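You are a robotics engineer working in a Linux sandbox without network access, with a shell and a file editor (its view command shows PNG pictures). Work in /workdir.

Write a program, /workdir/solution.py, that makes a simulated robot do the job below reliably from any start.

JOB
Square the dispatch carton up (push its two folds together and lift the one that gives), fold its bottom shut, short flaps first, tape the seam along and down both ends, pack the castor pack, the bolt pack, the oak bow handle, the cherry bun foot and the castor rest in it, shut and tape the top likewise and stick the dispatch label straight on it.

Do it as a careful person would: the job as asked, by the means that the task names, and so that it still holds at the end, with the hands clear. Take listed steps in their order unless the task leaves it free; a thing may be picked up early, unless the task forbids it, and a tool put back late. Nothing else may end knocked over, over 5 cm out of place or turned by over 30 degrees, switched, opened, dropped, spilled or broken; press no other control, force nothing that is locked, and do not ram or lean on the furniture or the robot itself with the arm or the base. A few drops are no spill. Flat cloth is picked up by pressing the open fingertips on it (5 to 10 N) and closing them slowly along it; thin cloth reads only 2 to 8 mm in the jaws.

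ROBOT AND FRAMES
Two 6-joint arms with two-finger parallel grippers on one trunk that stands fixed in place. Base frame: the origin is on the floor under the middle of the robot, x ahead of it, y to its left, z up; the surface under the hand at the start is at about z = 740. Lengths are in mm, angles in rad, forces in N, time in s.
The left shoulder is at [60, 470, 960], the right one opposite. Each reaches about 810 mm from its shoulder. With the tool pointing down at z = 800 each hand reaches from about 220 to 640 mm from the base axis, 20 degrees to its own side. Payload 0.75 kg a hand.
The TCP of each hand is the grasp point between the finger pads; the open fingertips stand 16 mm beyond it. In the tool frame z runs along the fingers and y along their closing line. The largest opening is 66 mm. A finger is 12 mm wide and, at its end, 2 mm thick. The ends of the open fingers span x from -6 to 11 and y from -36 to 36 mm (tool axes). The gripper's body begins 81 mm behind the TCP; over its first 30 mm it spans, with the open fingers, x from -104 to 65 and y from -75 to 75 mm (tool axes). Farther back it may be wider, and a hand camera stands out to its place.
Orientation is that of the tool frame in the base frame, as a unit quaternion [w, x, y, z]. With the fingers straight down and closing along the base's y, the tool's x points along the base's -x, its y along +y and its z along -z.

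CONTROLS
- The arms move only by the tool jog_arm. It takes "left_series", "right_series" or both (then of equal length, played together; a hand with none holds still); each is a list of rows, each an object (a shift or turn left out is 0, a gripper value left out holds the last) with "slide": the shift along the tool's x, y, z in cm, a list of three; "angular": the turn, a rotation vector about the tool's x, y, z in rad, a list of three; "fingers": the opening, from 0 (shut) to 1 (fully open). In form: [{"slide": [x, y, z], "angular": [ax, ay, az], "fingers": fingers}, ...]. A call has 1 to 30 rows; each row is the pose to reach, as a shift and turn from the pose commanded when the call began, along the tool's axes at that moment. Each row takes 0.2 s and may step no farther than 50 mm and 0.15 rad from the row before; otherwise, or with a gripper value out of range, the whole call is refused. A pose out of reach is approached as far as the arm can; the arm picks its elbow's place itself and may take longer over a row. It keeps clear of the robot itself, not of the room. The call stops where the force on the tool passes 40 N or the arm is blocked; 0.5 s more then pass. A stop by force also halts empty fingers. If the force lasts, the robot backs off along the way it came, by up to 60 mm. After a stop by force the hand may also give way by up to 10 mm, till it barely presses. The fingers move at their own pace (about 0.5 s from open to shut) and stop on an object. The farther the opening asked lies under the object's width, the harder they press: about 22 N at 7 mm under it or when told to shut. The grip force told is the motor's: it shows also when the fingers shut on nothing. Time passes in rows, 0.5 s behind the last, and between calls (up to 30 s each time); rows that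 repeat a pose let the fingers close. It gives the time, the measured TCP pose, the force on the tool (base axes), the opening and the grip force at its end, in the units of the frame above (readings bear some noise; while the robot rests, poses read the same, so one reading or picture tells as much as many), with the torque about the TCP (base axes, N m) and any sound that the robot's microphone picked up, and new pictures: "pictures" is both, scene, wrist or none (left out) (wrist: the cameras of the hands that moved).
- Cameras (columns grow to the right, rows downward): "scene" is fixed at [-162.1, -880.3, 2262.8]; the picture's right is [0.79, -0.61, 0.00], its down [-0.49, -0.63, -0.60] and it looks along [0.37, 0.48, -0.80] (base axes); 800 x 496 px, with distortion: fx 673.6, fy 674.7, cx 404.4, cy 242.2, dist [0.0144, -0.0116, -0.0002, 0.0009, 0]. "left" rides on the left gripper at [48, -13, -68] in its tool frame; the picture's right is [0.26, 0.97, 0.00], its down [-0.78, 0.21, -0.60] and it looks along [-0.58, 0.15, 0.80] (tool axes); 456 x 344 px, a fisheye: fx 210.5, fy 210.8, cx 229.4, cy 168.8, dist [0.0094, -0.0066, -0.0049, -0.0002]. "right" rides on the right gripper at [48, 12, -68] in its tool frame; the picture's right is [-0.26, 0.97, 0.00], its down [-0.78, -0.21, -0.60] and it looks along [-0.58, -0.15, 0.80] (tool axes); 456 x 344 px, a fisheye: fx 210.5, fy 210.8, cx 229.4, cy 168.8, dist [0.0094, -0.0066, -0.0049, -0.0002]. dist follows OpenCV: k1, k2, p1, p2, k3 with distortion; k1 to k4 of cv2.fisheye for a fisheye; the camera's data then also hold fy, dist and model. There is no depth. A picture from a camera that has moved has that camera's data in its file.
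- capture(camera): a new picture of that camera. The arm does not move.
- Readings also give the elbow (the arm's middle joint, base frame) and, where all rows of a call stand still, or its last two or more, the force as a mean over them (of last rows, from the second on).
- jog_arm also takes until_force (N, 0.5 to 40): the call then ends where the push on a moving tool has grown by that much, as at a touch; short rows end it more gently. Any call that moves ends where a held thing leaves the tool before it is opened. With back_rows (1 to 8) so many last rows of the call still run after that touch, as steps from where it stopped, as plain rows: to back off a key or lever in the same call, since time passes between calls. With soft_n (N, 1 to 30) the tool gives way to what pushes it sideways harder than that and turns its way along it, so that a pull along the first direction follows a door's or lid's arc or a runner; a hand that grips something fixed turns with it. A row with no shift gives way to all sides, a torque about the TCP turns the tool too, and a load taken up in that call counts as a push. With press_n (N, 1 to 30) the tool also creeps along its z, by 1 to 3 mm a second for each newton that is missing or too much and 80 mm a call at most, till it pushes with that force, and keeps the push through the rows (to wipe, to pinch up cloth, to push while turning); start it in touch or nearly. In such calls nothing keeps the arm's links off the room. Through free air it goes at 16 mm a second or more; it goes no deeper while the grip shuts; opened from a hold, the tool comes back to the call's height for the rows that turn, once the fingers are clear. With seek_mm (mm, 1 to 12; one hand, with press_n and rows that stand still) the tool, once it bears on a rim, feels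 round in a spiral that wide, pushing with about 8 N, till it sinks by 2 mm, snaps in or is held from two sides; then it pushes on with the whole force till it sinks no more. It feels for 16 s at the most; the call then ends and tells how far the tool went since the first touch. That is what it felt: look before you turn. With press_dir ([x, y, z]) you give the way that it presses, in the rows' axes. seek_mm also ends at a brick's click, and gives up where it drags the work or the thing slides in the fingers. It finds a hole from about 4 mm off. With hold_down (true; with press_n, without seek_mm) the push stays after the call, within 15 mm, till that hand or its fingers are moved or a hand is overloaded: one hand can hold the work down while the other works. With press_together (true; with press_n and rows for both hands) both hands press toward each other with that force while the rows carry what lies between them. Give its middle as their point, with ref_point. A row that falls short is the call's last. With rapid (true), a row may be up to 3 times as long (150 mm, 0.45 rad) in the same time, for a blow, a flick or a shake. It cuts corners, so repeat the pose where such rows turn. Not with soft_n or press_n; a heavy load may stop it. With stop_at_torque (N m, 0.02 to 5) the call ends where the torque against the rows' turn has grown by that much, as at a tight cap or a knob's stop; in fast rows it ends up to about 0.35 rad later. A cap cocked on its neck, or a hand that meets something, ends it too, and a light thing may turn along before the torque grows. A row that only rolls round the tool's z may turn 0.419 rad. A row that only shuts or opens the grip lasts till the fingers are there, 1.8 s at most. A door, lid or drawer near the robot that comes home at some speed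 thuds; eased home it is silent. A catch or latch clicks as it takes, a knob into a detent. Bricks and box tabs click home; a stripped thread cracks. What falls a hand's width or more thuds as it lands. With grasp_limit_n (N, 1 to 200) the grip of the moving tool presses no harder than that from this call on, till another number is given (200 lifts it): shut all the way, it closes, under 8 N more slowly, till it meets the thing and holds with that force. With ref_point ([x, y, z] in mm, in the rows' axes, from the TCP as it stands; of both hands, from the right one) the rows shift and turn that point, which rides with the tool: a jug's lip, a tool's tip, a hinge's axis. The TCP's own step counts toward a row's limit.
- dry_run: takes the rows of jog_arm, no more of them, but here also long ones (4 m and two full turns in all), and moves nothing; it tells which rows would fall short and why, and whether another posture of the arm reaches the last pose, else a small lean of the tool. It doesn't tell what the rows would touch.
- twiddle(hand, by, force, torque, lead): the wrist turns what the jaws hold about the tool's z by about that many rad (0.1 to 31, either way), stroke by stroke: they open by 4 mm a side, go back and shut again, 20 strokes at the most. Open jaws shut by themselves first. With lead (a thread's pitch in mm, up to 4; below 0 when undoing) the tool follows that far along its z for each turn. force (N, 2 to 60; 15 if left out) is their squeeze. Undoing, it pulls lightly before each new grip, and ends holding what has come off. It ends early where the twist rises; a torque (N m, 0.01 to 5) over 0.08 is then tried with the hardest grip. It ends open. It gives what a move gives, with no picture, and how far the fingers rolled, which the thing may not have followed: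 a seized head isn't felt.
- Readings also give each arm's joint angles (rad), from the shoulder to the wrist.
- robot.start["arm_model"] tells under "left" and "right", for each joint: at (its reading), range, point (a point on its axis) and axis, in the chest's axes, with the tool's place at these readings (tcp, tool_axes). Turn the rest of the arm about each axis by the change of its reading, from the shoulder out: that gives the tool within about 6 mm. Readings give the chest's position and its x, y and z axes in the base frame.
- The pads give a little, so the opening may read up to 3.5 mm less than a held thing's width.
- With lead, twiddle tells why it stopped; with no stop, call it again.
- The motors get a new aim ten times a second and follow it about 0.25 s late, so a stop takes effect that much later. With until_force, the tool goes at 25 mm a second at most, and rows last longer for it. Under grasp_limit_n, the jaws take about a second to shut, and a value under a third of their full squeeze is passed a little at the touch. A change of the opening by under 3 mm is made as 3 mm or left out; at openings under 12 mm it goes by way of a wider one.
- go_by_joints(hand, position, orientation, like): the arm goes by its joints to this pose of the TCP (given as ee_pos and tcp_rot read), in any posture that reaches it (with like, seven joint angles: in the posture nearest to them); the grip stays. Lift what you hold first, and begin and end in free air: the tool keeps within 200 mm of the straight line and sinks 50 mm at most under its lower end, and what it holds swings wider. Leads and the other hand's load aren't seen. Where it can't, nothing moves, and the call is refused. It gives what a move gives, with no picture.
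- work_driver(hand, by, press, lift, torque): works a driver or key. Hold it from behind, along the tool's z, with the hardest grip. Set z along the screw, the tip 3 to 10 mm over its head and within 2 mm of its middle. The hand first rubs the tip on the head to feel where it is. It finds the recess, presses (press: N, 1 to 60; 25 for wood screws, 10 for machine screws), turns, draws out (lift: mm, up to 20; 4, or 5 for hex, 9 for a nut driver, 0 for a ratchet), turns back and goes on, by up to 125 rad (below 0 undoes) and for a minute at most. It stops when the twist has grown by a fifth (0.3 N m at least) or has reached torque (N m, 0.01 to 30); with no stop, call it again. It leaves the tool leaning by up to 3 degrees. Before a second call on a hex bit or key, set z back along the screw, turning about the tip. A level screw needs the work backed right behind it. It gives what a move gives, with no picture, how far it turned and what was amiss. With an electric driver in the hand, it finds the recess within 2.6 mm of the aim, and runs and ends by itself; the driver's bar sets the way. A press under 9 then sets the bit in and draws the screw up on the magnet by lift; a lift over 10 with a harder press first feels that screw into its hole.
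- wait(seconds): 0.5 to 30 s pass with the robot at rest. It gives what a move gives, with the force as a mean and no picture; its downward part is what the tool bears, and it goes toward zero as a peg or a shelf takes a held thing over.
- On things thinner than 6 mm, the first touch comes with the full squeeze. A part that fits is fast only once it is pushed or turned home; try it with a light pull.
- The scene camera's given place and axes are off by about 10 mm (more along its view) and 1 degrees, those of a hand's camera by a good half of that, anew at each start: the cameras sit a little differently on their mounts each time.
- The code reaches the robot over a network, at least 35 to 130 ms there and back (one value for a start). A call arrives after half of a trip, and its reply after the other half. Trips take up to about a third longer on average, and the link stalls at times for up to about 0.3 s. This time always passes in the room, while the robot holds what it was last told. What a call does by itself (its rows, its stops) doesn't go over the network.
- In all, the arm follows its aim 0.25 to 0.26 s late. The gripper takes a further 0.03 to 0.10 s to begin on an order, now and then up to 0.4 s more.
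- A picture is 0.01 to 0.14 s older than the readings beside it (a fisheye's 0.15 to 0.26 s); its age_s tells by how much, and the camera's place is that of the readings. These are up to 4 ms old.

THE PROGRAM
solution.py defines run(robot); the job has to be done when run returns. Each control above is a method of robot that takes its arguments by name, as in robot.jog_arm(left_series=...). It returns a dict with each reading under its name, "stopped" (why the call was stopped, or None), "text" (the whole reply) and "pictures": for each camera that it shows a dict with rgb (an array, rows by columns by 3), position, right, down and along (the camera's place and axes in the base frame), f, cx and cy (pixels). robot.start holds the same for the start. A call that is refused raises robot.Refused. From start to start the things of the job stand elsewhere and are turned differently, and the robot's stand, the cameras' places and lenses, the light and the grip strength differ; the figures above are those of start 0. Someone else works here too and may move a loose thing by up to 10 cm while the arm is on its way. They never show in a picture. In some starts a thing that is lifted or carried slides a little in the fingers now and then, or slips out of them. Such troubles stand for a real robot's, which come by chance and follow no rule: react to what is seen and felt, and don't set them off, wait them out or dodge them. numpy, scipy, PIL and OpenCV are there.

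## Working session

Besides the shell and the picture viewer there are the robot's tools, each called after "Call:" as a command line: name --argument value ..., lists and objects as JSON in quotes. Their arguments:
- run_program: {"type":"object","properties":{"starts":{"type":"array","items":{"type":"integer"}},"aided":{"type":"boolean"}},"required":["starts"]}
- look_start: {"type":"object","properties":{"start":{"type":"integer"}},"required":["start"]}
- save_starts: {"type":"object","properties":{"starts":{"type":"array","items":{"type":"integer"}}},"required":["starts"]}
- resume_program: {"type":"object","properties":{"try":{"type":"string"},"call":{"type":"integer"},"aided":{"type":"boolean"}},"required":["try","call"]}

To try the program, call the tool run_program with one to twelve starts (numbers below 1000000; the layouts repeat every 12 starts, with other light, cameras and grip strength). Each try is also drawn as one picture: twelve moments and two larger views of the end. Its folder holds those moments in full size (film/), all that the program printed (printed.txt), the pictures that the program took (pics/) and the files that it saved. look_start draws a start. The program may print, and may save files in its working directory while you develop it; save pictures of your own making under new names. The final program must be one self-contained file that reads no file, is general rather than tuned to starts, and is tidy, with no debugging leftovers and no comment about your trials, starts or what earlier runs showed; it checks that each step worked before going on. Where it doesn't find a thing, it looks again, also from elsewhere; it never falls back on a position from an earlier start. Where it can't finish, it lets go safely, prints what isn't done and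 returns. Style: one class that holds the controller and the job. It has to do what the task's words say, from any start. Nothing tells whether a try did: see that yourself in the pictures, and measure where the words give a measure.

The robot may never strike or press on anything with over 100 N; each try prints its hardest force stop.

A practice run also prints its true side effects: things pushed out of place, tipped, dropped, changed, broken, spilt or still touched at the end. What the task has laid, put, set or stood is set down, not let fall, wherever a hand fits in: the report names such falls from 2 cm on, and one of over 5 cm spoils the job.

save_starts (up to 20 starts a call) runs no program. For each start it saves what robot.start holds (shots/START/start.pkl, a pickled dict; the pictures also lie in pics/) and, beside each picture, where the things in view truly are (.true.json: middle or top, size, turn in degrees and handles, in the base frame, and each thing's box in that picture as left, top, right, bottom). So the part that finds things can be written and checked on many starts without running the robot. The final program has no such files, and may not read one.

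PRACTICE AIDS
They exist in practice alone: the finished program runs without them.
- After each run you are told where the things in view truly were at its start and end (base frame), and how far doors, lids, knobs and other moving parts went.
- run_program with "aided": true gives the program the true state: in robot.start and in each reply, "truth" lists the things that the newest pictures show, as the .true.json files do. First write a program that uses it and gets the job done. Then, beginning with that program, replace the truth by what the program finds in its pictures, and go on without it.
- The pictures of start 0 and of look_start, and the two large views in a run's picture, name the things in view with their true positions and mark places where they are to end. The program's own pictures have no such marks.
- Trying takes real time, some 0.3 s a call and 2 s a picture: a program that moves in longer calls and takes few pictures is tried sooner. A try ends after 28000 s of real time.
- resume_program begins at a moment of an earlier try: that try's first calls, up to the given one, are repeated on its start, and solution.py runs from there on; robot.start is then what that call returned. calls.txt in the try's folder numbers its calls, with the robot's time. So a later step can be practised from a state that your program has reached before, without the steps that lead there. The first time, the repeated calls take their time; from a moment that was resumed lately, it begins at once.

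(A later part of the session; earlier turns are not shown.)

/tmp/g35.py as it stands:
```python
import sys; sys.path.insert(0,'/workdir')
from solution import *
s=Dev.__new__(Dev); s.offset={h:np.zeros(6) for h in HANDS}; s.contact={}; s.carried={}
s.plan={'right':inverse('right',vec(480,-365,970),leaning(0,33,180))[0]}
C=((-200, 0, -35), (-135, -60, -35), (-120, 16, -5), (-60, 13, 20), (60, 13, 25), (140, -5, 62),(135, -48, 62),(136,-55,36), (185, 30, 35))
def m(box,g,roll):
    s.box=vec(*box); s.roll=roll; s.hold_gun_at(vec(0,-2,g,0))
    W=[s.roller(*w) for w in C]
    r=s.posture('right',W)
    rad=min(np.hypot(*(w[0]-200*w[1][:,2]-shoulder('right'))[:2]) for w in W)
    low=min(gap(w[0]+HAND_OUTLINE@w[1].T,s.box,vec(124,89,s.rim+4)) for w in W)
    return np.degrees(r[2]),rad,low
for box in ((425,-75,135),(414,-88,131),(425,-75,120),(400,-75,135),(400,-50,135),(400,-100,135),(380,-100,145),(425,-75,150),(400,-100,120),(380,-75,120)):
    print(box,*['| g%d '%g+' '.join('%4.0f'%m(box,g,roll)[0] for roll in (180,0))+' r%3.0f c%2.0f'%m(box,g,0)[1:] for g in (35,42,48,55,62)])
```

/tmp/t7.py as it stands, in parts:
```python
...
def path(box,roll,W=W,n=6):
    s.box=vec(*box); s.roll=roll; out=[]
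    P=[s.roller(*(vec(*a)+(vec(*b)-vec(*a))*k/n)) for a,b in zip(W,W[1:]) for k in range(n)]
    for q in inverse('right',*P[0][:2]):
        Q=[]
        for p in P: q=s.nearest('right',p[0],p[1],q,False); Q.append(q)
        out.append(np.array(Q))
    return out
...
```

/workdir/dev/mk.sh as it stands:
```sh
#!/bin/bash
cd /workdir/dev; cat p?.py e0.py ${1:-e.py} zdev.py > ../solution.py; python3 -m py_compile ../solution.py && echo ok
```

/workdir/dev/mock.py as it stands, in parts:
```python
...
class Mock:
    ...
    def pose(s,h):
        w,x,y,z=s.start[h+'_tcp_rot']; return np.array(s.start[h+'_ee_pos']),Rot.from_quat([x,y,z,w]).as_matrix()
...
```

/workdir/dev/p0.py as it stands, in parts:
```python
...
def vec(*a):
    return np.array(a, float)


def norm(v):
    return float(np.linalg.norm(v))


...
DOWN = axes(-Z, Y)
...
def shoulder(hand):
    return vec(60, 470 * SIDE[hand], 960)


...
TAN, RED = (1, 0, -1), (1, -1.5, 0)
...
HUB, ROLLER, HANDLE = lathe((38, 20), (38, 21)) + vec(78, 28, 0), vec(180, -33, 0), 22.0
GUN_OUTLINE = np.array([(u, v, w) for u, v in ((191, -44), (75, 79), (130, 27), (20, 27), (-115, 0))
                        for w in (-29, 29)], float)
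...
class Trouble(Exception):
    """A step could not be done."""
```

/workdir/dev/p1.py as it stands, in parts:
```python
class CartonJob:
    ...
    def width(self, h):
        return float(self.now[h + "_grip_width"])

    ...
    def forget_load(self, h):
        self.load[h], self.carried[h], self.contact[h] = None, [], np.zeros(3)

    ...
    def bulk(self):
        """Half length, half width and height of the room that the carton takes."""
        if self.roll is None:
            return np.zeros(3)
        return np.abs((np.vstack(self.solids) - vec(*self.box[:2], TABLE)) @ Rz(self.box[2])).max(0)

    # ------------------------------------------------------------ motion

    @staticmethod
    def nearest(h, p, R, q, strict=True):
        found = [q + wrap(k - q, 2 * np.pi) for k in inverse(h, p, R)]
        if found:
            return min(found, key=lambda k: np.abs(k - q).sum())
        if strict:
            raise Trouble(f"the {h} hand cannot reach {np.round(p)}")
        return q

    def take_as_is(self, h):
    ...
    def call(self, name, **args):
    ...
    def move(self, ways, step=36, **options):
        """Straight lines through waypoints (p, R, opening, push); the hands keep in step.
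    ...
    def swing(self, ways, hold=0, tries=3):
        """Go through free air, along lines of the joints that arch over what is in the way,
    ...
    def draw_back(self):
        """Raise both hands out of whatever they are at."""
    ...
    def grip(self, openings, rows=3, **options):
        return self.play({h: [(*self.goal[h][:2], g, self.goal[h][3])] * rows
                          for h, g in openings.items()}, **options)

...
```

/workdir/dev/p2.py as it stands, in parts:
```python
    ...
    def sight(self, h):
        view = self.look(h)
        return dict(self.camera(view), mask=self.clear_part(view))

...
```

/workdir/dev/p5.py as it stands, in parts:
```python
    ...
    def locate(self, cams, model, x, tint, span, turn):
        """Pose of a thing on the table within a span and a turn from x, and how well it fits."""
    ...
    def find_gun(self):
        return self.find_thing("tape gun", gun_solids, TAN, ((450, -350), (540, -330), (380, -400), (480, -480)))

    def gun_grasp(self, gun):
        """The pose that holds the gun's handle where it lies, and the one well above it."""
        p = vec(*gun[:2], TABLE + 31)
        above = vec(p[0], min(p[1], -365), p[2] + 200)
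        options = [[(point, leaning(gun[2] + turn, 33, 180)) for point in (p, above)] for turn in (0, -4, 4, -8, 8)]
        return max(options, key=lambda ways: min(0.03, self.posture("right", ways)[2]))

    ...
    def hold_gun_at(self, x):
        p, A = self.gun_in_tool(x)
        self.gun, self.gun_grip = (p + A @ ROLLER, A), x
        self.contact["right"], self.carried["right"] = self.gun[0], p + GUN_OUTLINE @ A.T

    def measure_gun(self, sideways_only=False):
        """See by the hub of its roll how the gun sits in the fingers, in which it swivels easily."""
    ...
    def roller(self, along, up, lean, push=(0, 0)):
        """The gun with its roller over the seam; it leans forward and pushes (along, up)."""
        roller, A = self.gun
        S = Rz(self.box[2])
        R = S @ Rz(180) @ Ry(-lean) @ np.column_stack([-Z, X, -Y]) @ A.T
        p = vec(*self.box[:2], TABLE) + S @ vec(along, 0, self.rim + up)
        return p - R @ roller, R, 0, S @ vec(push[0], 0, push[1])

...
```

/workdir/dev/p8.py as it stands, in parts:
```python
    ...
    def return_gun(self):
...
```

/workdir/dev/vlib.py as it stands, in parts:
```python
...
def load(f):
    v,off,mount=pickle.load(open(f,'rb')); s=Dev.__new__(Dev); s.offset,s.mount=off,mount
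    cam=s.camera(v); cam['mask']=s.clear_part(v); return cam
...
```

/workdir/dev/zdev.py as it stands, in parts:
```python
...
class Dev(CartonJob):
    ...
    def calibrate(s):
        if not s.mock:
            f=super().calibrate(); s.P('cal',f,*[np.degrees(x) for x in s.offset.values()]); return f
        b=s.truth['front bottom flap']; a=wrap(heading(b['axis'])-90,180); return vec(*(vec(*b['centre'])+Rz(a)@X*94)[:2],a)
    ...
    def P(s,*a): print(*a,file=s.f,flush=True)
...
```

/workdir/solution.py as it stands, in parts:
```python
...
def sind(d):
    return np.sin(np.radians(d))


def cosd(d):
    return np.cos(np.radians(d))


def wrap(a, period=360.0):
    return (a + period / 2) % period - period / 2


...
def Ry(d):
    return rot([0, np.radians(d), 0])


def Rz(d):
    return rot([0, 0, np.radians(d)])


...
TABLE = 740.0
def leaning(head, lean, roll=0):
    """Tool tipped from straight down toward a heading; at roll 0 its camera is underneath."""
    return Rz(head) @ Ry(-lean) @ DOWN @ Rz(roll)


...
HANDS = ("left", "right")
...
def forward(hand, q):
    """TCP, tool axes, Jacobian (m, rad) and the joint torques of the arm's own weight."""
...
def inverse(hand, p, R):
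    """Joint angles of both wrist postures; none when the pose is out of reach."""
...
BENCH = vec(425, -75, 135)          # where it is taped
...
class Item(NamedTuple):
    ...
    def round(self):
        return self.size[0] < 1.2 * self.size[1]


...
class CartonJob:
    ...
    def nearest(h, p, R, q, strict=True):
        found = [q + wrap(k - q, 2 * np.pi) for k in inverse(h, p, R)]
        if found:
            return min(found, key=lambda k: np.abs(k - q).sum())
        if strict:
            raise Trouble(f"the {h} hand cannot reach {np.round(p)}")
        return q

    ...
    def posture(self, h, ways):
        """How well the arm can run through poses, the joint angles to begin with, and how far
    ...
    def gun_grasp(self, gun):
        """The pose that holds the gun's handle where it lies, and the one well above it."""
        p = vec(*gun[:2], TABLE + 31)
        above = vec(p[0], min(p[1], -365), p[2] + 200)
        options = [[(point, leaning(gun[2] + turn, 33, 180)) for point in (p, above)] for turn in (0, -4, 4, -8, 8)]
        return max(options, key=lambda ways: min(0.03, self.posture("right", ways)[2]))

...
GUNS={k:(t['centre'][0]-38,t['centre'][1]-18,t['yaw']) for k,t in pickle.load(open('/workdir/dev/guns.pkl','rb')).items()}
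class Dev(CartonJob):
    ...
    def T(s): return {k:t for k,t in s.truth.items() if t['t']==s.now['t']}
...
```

```bash
cd /workdir; cat >> /tmp/g35.py <<'E'
print()
for box in ((425,-75,135),(400,-75,135),(400,-100,135),(400,-90,130),(400,-90,140)):
  for g in (35,55):
    for roll in (180,0):
        s.box=vec(*box); s.roll=roll; s.hold_gun_at(vec(0,-2,g,0))
        W=[s.roller(*w) for w in C]
        print(box,g,roll,[int(norm(w[0]-200*w[1][:,2]-shoulder('right'))) for w in W])
s.box=vec(425,-75,135); s.hold_gun_at(vec(0,-2,35,0))
for w in C:
    p,R,*_=s.roller(*w); print(w,p,p-200*R[:,2])
E
python3 /tmp/g35.py | tail -30
```

```text
(425, -75, 135) 35 180 [626, 565, 554, 527, 555, 634, 621, 575, 638]
(425, -75, 135) 35 0 [600, 546, 510, 482, 514, 619, 612, 551, 603]
(425, -75, 135) 55 180 [560, 500, 487, 459, 486, 565, 553, 509, 570]
(425, -75, 135) 55 0 [538, 486, 446, 416, 447, 552, 546, 487, 538]
(400, -75, 135) 35 180 [603, 542, 535, 515, 549, 635, 622, 573, 637]
(400, -75, 135) 35 0 [576, 522, 490, 469, 507, 620, 613, 548, 603]
(400, -75, 135) 55 180 [537, 476, 468, 446, 480, 566, 554, 507, 570]
(400, -75, 135) 55 0 [513, 461, 425, 402, 440, 553, 548, 485, 538]
(400, -100, 135) 35 180 [603, 539, 527, 499, 529, 611, 598, 550, 615]
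(400, -100, 135) 35 0 [576, 519, 481, 451, 486, 595, 588, 524, 579]
(400, -100, 135) 55 180 [538, 475, 461, 431, 460, 542, 530, 483, 548]
(400, -100, 135) 55 0 [514, 459, 417, 385, 419, 529, 523, 461, 514]
(400, -90, 130) 35 180 [571, 511, 516, 509, 552, 651, 638, 584, 649]
(400, -90, 130) 35 0 [543, 490, 469, 462, 511, 637, 630, 560, 616]
(400, -90, 130) 55 180 [505, 445, 448, 439, 484, 583, 571, 519, 583]
(400, -90, 130) 55 0 [480, 428, 403, 394, 445, 571, 565, 498, 552]
(400, -90, 140) 35 180 [633, 569, 545, 503, 522, 589, 576, 534, 598]
(400, -90, 140) 35 0 [608, 550, 501, 456, 478, 573, 566, 507, 561]
(400, -90, 140) 55 180 [569, 505, 480, 436, 453, 520, 507, 466, 530]
(400, -90, 140) 55 0 [547, 490, 438, 390, 411, 506, 500, 443, 495]
(-200, 0, -35) [ 657.1 -310.   972.5] [ 642.5 -457.5 1106.7]
(-135, -60, -35) [ 611.2 -264.   912.5] [ 596.5 -411.6 1046.7]
(-120, 16, -5) [ 542.8 -195.6 1036.4] [ 471.8 -286.8 1199.6]
(-60, 13, 20) [ 444.4  -97.2 1037.4] [ 323.7 -138.7 1191.4]
(60, 13, 25) [ 348.5   -1.3 1034.1] [ 218.4  -33.5 1182.6]
(140, -5, 62) [223.2 124.  952.6] [  39.8  145.2 1029.6]
(135, -48, 62) [226.7 120.5 909.6] [ 43.3 141.6 986.6]
(136, -55, 36) [271.5  75.7 954. ] [ 122.3   62.7 1086.6]
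(185, 30, 35) [ 238.9  108.3 1040.4] [  91.3   93.6 1174.6]
```

```bash
cd /workdir; cat dev/ed.py; cat > /tmp/wz.py <<'E'
import sys; sys.path.insert(0,'/workdir')
from solution import *
s=Dev.__new__(Dev); s.offset={h:np.zeros(6) for h in HANDS}; s.contact={}; s.carried={}
C=((-200, 0, -35), (-135, -60, -35), (-120, 16, -5), (-60, 13, 20), (60, 13, 25), (140, -5, 62),(135, -48, 62),(136,-55,36), (185, 30, 35))
s.box=BENCH; s.hold_gun_at(vec(0,-2,55,0))
for k,g in sorted(GUNS.items()):
  for roll in (180,0):
    s.roll=roll; s.plan={'right':inverse('right',vec(480,-365,970),leaning(0,33,180))[0]}
    (p,R),above=s.gun_grasp(vec(*g))
    G=Rz(g[2]); back=max(0,p[0]-470)
    W=[(vec(*p[:2],TABLE+191*sind(a)+31*cosd(a))-back*a/50*G[:,0],G@Ry(a)@G.T@R) for a in range(0,51,10)]
    W.append((vec(W[-1][0][0],min(p[1],-365),1010),W[-1][1]))
    m,q,mar=s.posture('right',W)
    for w in W: q=s.nearest('right',*w,q,strict=False)
    s.plan['right']=q
    e=s.posture('right',[s.roller(*w) for w in C])[1]
    arc=[forward('right',q+(e-q)*t) for t in np.linspace(0,1,9)]
    print(k,np.round(g),'m%.0f'%np.degrees(mar),np.degrees(q).round(),np.degrees(e).round(),np.round([(a[1]@s.gun[1])[2,2]*100 for a in arc]),int(min((a[0]+a[1]@s.gun[0])[2] for a in arc)))
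E
python3 /tmp/wz.py | sed 's/\. / /g; s/  */ /g'
```

```text
def sub(f,a,b):
    f='/workdir/dev/'+f+'.py'; t=open(f).read(); assert t.count(a)==1,(f,a,t.count(a)); open(f,'w').write(t.replace(a,b))
def cut(f,a,z,b):
    f='/workdir/dev/'+f+'.py'; t=open(f).read(); i=t.index(a); j=t.index(z,i) if z else len(t); open(f,'w').write(t[:i]+b+t[j:])
1 [ 452 -358 2.] m-29 [ 13 21 72 -177 -103 12.] [ -0 37 56 61 69 -41.] [ 62 69 46 5 -26 -28 -6 11 0.] 851
1 [ 452 -358 2.] m-29 [ 13 21 72 -177 -103 12.] [ -0 40 66 66 63 -54.] [ 62 68 46 9 -18 -16 5 18 0.] 769
2 [ 528 -359 -7.] m14 [ 12 24 67 6 105 -161.] [ -0 37 56 61 69 -41.] [62 62 58 49 38 25 14 5 0.] 839
2 [ 528 -359 -7.] m14 [ 12 24 67 6 105 -161.] [ -0 40 66 66 63 -54.] [62 60 55 45 34 21 10 3 0.] 795
3 [ 522 -379 5.] m1 [ 12 24 67 2 105 -173.] [ -0 37 56 61 69 -41.] [62 64 61 53 41 28 15 5 0.] 838
3 [ 522 -379 5.] m1 [ 12 24 67 2 105 -173.] [ -0 40 66 66 63 -54.] [62 63 58 49 37 24 11 3 0.] 791
4 [ 384 -368 -2.] m10 [ 15 8 92 5 97 -163.] [ -0 37 56 61 69 -41.] [62 62 58 50 39 26 14 5 0.] 846
4 [ 384 -368 -2.] m10 [ 15 8 92 5 97 -163.] [ -0 40 66 66 63 -54.] [62 61 56 46 35 23 12 4 0.] 801
5 [ 472 -336 3.] m5 [ 13 25 66 3 106 -170.] [ -0 37 56 61 69 -41.] [62 63 60 52 40 27 14 5 0.] 838
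5 [ 472 -336 3.] m5 [ 13 25 66 3 106 -170.] [ -0 40 66 66 63 -54.] [62 62 57 48 36 23 11 3 0.] 792
6 [ 461 -368 0.] m7 [ 13 23 70 4 104 -167.] [ -0 37 56 61 69 -41.] [62 63 59 51 40 27 14 5 0.] 839
6 [ 461 -368 0.] m7 [ 13 23 70 4 104 -167.] [ -0 40 66 66 63 -54.] [62 61 57 47 35 23 11 3 0.] 793
7 [ 354 -339 -9.] m14 [ 15 2 99 7 95 -156.] [ -0 37 56 61 69 -41.] [62 61 56 48 37 25 14 5 0.] 850
7 [ 354 -339 -9.] m14 [ 15 2 99 7 95 -156.] [ -0 40 66 66 63 -54.] [62 60 54 44 33 22 11 4 0.] 807
10 [ 411 -367 0.] m-40 [ 14 13 85 -176 -99 14.] [ -0 37 56 61 69 -41.] [ 62 67 44 5 -24 -24 -3 13 0.] 851
10 [ 411 -367 0.] m-40 [ 14 13 85 -176 -99 14.] [ -0 40 66 66 63 -54.] [ 62 65 44 8 -15 -13 8 19 0.] 770
```

```bash
cd /workdir; cat > /tmp/wz.py <<'E'
import sys; sys.path.insert(0,'/workdir')
from solution import *
import json
G=[]
for k in range(12):
    for f in __import__('glob').glob(f'/workdir/shots/{k}/pics/*scene.true.json'):
        for t in json.load(open(f))['things']:
            if 'gun' in t['name']: print(k,t['centre'],t['yaw'])
print(GUNS)
for x in (350,450,550,630):
  for y in (-300,-340,-385):
    o=[]
    for head in (-10,-5,0,5,10):
        q=inverse('right',vec(x,y,771),leaning(head,33,180))[0]; o.append(int(wrap(np.degrees(q[5])+180)))
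    print(x,y,o,np.degrees(q).round())
E
python3 /tmp/wz.py; grep -h 'find tape gun' runs/07*/log.txt | awk '{print}' | sed 's/\[/ /; s/\]/ /' | awk '$7>0.8{printf "%d,%d,%d ", $4,$5,$6}'; grep -h '^cal' runs/07[46]*/log.txt | cut -c1-150
```

```text
{10: (411.0, -367.0, 0.0), 6: (461.0, -368.0, 0.0), 1: (452.0, -358.0, 2.0), 5: (472.0, -336.0, 3.0), 3: (522.0, -379.0, 5.0), 4: (384.0, -368.0, -2.0), 2: (528.0, -359.0, -7.0), 7: (354.0, -339.0, -9.0)}
350 -300 [141, 143, 146, 150, 155] [  40.   18.  145. -128.   20.  -24.]
350 -340 [149, 153, 157, 161, 166] [  31.   17.  150. -146.   21.  -14.]
350 -385 [159, 163, 167, 171, 175] [  20.   15.  154. -166.   22.   -5.]
450 -300 [116, 117, 119, 123, 129] [  28.   25.  127. -114.   11.  -50.]
450 -340 [122, 125, 130, 137, 149] [  21.   24.  131. -139.   10.  -31.]
450 -385 [131, 137, 145, 157, 172] [  13.   23.  134. -170.   10.   -8.]
550 -300 [84, 79, 73, 65, 52] [  22.   35.  106.  -43.    9. -128.]
550 -340 [84, 79, 73, 62, 40] [  16.   34.  109.  -36.    6. -139.]
550 -385 [84, 78, 69, 50, -2] [ 10.  32. 111.   2.   3. 178.]
630 -300 [60, 53, 44, 33, 20] [  18.   45.   84.  -14.   18. -160.]
630 -340 [57, 49, 38, 25, 9] [  13.   44.   88.   -7.   16. -170.]
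630 -385 [52, 42, 28, 12, -5] [  8.  42.  90.   4.  15. 174.]
455,-355,2 524,-381,5 523,-381,5 469,-339,3 353,-334,-8 456,-356,3 455,-356,2 523,-383,5 524,-382,5 471,-337,4 470,-336,3 354,-334,-8 354,-334,-8 503,-334,1 501,-336,0 520,-347,-6 520,-348,-6 375,-372,-1 376,-372,-1 524,-356,10 503,-335,1 503,-334,1 504,-333,0 520,-347,-6 520,-348,-6 525,-347,-5 534,-347,-5 375,-371,-1 376,-371,-1 379,-373,-2 525,-356,10 525,-356,9 527,-355,6 459,-360,1 460,-360,1 462,-361,0 609,-309,-1 610,-310,-1 613,-306,0 408,-371,0 411,-370,0 415,-370,0 506,-340,-8 508,-341,-8 509,-340,-8 457,-356,3 457,-358,3 458,-356,2 447,-352,-7 460,-355,2 522,-382,5 522,-383,5 525,-384,4 375,-371,-1 376,-371,-1 374,-366,-2 373,-365,-2 371,-363,-2 469,-338,3 470,-337,4 471,-336,3 cal [466.6  56.4 -14.5] [-0.8 -0.6  0.6  2.9  0.9 -4.3] [ 1.4 -0.4  0.9 -2.6 -1.2  1.7]
cal [497.1  19.7 -15.8] [-1.9 -0.2 -0.   4.7  1.8  0.3] [-1.1 -0.8  1.   4.4 -0.4 -1. ]
cal [401.8  29.3  -6. ] [-0.8  0.  -0.5  4.   1.8  4.6] [ 1.6 -0.2  0.5 -4.8  1.1  2.5]
cal [444.1  38.   13.3] [-0.9 -0.1 -0.2  3.5 -1.3  1.9] [-0.3 -0.   0.2  0.6 -1.8  3.1]
cal [483.   43.7   1.2] [-1.6 -0.1 -0.3  3.   3.7  0.8] [ 0.5 -0.7  0.9  0.9 -2.  -4.3]
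cal [480.2  68.1  -1.5] [-0.6 -0.2  0.   2.6  1.7  5.8] [ 0.5 -0.9  1.3 -0.9  0.2 -1.9]
cal [441.4  35.7   0.2] [-1.3 -0.5  0.3  5.2 -1.6  2.2] [ 0.7 -0.1  0.5 -2.7 -0.9  3.4]
cal [465.6   9.6 -11.4] [-1.1  0.1 -0.3  2.8  3.1  0.8] [ 0.3 -0.8  1.2  0.2 -0.6  2.5]
cal [426.2  24.9  17. ] [-0.2 -0.   0.2  0.1 -0.  -0.5] [ 0.6 -0.3  0.8 -0.7 -2.7  1.2]
cal [490.8  14.7 -21.3] [ 1.5  0.4 -0.3 -3.2 -0.9 -1.9] [ 1.2  0.   0.4 -3.  -1.  -0. ]
cal [400.8  29.6  -6. ] [-0.7 -0.1 -0.3  4.1  1.8  4.7] [ 1.6 -0.1  0.6 -4.8  1.1  2.5]
cal [442.9  51.9  -2. ] [-0.3 -0.1  0.2  1.   0.1  1.1] [ 1.  -0.5  1.2 -2.4 -1.5 -1.3]
```

```bash
cd /workdir; cat > dev/e_x.py <<'E'
def exp(s):
    h='right'
    for high,du,lean in ((26,0,33),(21,0,33),(21,6,33),(31,6,33),(21,0,25),(18,0,33),(21,0,40)):
        g=s.find_gun()
        p=vec(*g[:2],TABLE+high)+du*Rz(g[2])@X; R=leaning(g[2],lean,180)
        s.swing({h:[(p+130*Z-30*X,R,50),(p,R)]})
        s.move({h:[(p+60*(Z-X/3),R),(p,R)]},step=20)
        s.grip({h:0},4); e=s.pose(h)[0]-p
        s.load[h]=(5.5,R.T@Rz(g[2])@vec(55,20,0)); s.hold_gun_at(vec(0,-2,55,0))
        try:
            s.move({h:[(p+30*Z,R)]},step=8); s.move({h:[(p+150*Z,R)]},step=15)
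            G(s,f'{high} {du} {lean} e{e} w{s.width(h)}')
            s.move({h:[(p+60*Z,R),(p+150*Z,R)]*2},step=36); G(s,'shaken')
            s.move({h:[(p+40*Z,R)]},step=20); s.move({h:[(p,R)]},step=8)
        except Trouble as t: s.P('!!',t)
        s.forget_load(h); s.grip({h:50}); s.move({h:[(p+40*Z-14*X,R),(p+150*Z-30*X,R)]},step=20)
E
sh dev/mk.sh e_x.py; python3 dev/mock.py runs/076_start28 99
```

```text
ok
real 1 s, sim 351 s
```

Call:
resume_program --try "076_start28" --call 99 --aided true

```text
start 28: the program ran to its end; ended at 357 s after 98 calls; force stops 0; side effects: none; picture: runs/077_start28/film.png
truly, at the start (base frame, mm): castor pack middle [517.0, 269.0, 757.0], turned 110.0 degrees; dispatch carton inside top [363.0, 40.0, 828.0], turned -96.0 degrees; bolt pack middle [626.0, 336.0, 755.0], turned -111.0 degrees; oak bow handle middle [408.0, 375.0, 755.0], turned 41.0 degrees; cherry bun foot middle [358.0, 230.0, 759.0], turned 155.0 degrees; castor rest middle [265.0, 303.0, 749.0], turned -136.0 degrees; dispatch label middle [411.0, -520.0, 815.0], turned -85.0 degrees; dispatch carton front bottom flap middle [314.0, 46.0, 742.0], turned to 0.0 degrees (shut 90.0, open 0.0); dispatch carton back wall middle [390.0, -133.0, 752.0], turned to 178.0 degrees (shut 90.0, open 0.0); dispatch carton back bottom flap middle [297.0, -123.0, 752.0], turned to 0.0 degrees (shut 90.0, open 0.0); dispatch carton left bottom flap middle [322.0, 80.0, 749.0], turned to 0.0 degrees (shut 90.0, open 0.0); dispatch carton left wall middle [411.0, 71.0, 749.0], turned to 2.0 degrees (shut 90.0, open 0.0); dispatch carton front top flap middle [501.0, 26.0, 742.0], turned to 0.0 degrees (shut 90.0, open 0.0); dispatch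 carton back top flap middle [483.0, -143.0, 752.0], turned to 0.0 degrees (shut 90.0, open 0.0); dispatch carton left top flap middle [501.0, 61.0, 749.0], turned to 0.0 degrees (shut 90.0, open 0.0); red tape gun middle [422.0, -350.0, 769.0], turned -2.0 degrees
truly, at the end (base frame, mm): dispatch carton middle [360.0, -142.0, 876.0], turned -47.0 degrees; castor pack middle [517.0, 269.0, 757.0], turned 110.0 degrees; bolt pack middle [626.0, 336.0, 755.0], turned -111.0 degrees; oak bow handle middle [408.0, 375.0, 755.0], turned 41.0 degrees; cherry bun foot middle [358.0, 230.0, 759.0], turned 155.0 degrees; castor rest middle [265.0, 303.0, 749.0], turned -136.0 degrees; dispatch label middle [411.0, -520.0, 815.0], turned -85.0 degrees; red tape gun middle [464.0, -353.0, 769.0], turned -9.0 degrees; dispatch carton left bottom flap middle [370.0, -25.0, 924.0], turned to 88.4 degrees (shut 90.0, open 0.0); dispatch carton back bottom flap middle [462.0, -47.0, 953.0], turned to 53.3 degrees (shut 90.0, open 0.0); label feeder middle [436.0, -518.0, 777.0], turned -85.0 degrees; dispatch carton right wall middle [508.0, -171.0, 876.0], turned to 89.6 degrees (shut 90.0, open 0.0); dispatch carton left wall middle [340.0, 6.0, 876.0], turned to 89.6 degrees (shut 90.0, open 0.0); dispatch carton front bottom flap middle [385.0, -119.0, 954.0], turned to 51.1 degrees (shut 90.0, open 0.0); dispatch carton right bottom flap middle [478.0, -139.0, 924.0], turned to 88.3 degrees (shut 90.0, open 0.0); dispatch carton right top flap middle [507.0, -171.0, 787.0], turned to -0.0 degrees (shut 90.0, open 0.0)
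truly, parts that move: dispatch carton front bottom flap turns from 90 (shut) to 0 (open) degrees: 0 at the start, -1.5 to 90.3 on the way, 51.1 at the end; dispatch carton back wall turns from 90 (shut) to 0 (open) degrees: 178 at the start, 45 to 178 on the way, 90.4 at the end; dispatch carton back bottom flap turns from 90 (shut) to 0 (open) degrees: 0 at the start, -1.5 to 90.3 on the way, 53.3 at the end; dispatch carton left bottom flap turns from 90 (shut) to 0 (open) degrees: 0 at the start, 0 to 147.5 on the way, 88.4 at the end; dispatch carton left wall turns from 90 (shut) to 0 (open) degrees: 2 at the start, 2 to 135 on the way, 89.6 at the end; dispatch carton front top flap turns from 90 (shut) to 0 (open) degrees: 0 at the start, -1.2 to 3.7 on the way, 0.6 at the end; dispatch carton back top flap turns from 90 (shut) to 0 (open) degrees: 0 at the start, -3.2 to 1.7 on the way, 0.9 at the end; dispatch carton left top flap turns from 90 (shut) to 0 (open) degrees: 0 at the start, 0 to 0 on the way, -0 at the end
```

```bash
cd /workdir; dev/lg runs/077_start28 | grep -v find | cut -c1-110
```

```text
resumed 99 0.7
107 26 0 33 e[1.3 0 -0.7] w21.8 g38 tw-0.7 true [-331 130 -59] model [-338 112 -17] F [0.1 0.2 -6.1]
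109 shaken g38 tw-1.6 true [-334 130 -59] model [-338 111 -17] F [-0.6 0.5 -5.1]
121 21 0 33 e[1.5 0.2 -0.5] w21.8 g41 tw-1.2 true [-340 128 -51] model [-343 113 -21] F [-0.2 1 -5.4]
123 shaken g41 tw-1.1 true [-338 125 -50] model [-341 110 -22] F [0.7 -1 -5.5]
135 21 6 33 e[0.7 1.9 0.4] w21.8 g40 tw-0.5 true [-346 121 -56] model [-351 106 -23] F [-0.1 -0 -6.7]
137 shaken g41 tw-1.4 true [-349 125 -53] model [-352 107 -22] F [-0.1 -0.4 -5.9]
149 31 6 33 e[0.5 0.9 -1.3] w21.8 g34 tw-1.0 true [-347 123 -74] model [-359 100 -12] F [-0.6 -0.7 -6.5]
151 shaken g34 tw-1.0 true [-350 120 -71] model [-361 98 -10] F [0.8 0.1 -5.4]
163 21 0 25 e[0.3 1 -0.3] w21.8 g42 tw-0.6 true [-357 119 -72] model [-363 103 -47] F [-0.6 -0 -5.4]
165 shaken g40 tw-0.7 true [-355 121 -81] model [-362 102 -48] F [0.3 -0.9 -5.4]
177 18 0 33 e[1.6 -0.2 -0.2] w21.8 g42 tw-0.3 true [-362 114 -47] model [-367 101 -24] F [-0.5 -0.4 -7.4]
179 shaken g42 tw-0.7 true [-361 112 -49] model [-365 98 -26] F [0.2 -0.8 -6.3]
191 21 0 40 e[1.3 0.5 -0.6] w21.8 g40 tw-0.6 true [-367 110 -33] model [-369 98 -1] F [-0.3 -1.2 -6 ]
193 shaken g40 tw-0.8 true [-368 110 -34] model [-369 96 0] F [-0.4 -0.3 -6.1]
real 173 s, sim 357 s
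```

```bash
cd /workdir; cat > /tmp/e.py <<'E'
import sys; sys.path.insert(0,'/workdir/dev'); from ed import *
cut('p5','    def gun_grasp(','    @staticmethod\n    def gun_in_tool','''    def gun_ways(self, gun):
        """The poses that grip the lying gun's handle, lift it, and tip its nose down to the table.
        Held level it droops in a weak grip; the table sets that right, and nose down it stays so."""
        def ways(turn):
            C, p = Rz(gun[2] + turn), vec(*gun[:2], TABLE + 29 - GUN_GRIP[1])
            R, high = C @ leaning(0, 33, 180), vec(*gun[:2], TABLE + 166) - max(0, gun[0] - 450) * C @ X
            tipped = C @ leaning(0, -17, 180)
            return [(p, R), (p + 30 * Z, R), (high, R), (high, tipped), (high + 100 * Z, tipped)]

        def merit(turn):
            _, q, margin = self.posture("right", ways(turn)[::-1])
            return min(0.1, margin) - abs(turn) / 1000 - (q is None or q[4] < 0)

        return ways(max(range(-16, 9, 4), key=merit))

    def take_gun(self):
        h, gun = "right", self.find_gun()
        ways = self.gun_ways(gun)
        self.swing({h: [(ways[0][0] + 130 * Z - 30 * X, ways[0][1], 48), *ways]}, hold=1)
        for up in (68, 0):
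            seen, share = self.locate([self.sight(h)], gun_solids, gun, TAN, 30, 0)
            self.P('   near', seen - gun, share)
            if share < 0.45 or norm(seen[:2] - gun[:2]) > 15:
                raise Trouble("the tape gun is not where it was")
            if up:
                gun, ways = seen, self.gun_ways(seen)
            p, R = ways[0]
            self.move({h: [(p + up * (Z - X / 3), R)]}, step=20)
        self.grip({h: 0}, 4)
        if abs(self.width(h) - HANDLE) > 5:
            self.grip({h: 48})
            raise Trouble("the tape gun's handle was missed")
        self.gun_rest = self.gun_rest or ((p, R), (vec(p[0], min(p[1], -365), TABLE + 230), R))
        self.load[h] = (5.5, R.T @ Rz(gun[2]) @ vec(55, 20, 0))
        self.hold_gun_at(GUN_GRIP)
        self.move({h: ways[1:2]}, step=8)
        self.move({h: ways[2:]}, step=15)
        self.measure_gun()

''')
sub('p0','''GUN_OUTLINE = np''','''GUN_GRIP = vec(0, 6, 56, 0)         # as gun_in_tool takes it
GUN_OUTLINE = np''')
E
python3 /tmp/e.py; cat > dev/e_x.py <<'E'
def exp(s):
    h='right'; s.calibrate(); s.box=BENCH; s.swing({'left':[(vec(350,330,1000),DOWN)]})
    for k in range(8):
        try:
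            s.roll=None; s.take_gun(); s.P('   q',np.degrees(s.plan[h]).round()); s.roll=180
            W=[s.roller(*w) for w in ((-200, 0, -35), (-135, -60, -35), (-120, 16, -5), (-60, 13, 20), (60, 13, 25), (140, -5, 62),(135, -48, 62), (185, 30, 35))]
            s.swing({h:W}); s.measure_gun(); s.move({h:W[1:]},step=30); s.return_gun()
        except Trouble as t:
            s.P('  !!',t); s.draw_back(); s.call('capture',camera='scene'); s.P('  lies',s.truth.get('red tape gun'))
            if s.width(h)>10: break
            s.forget_load(h)
            if 'not found' in str(t): break
E
sh dev/mk.sh e_x.py; for k in 1 2 3 4 7 10; do python3 dev/mock.py $k; grep -m1 '   q' /tmp/mock/log.txt; done
```

```text
ok
real 2 s, sim 355 s
   q [  14.   21.   73.    4.  103. -167.]
real 2 s, sim 353 s
   q [  14.   21.   73.    6.  102. -158.]
real 2 s, sim 354 s
   q [  12.   20.   75.    4.  102. -165.]
real 2 s, sim 354 s
   q [  15.    8.   92.    5.   96. -164.]
real 2 s, sim 349 s
   q [  19.    4.   98.    8.   94. -152.]
real 2 s, sim 355 s
   q [  14.   13.   85.    4.   98. -166.]
```

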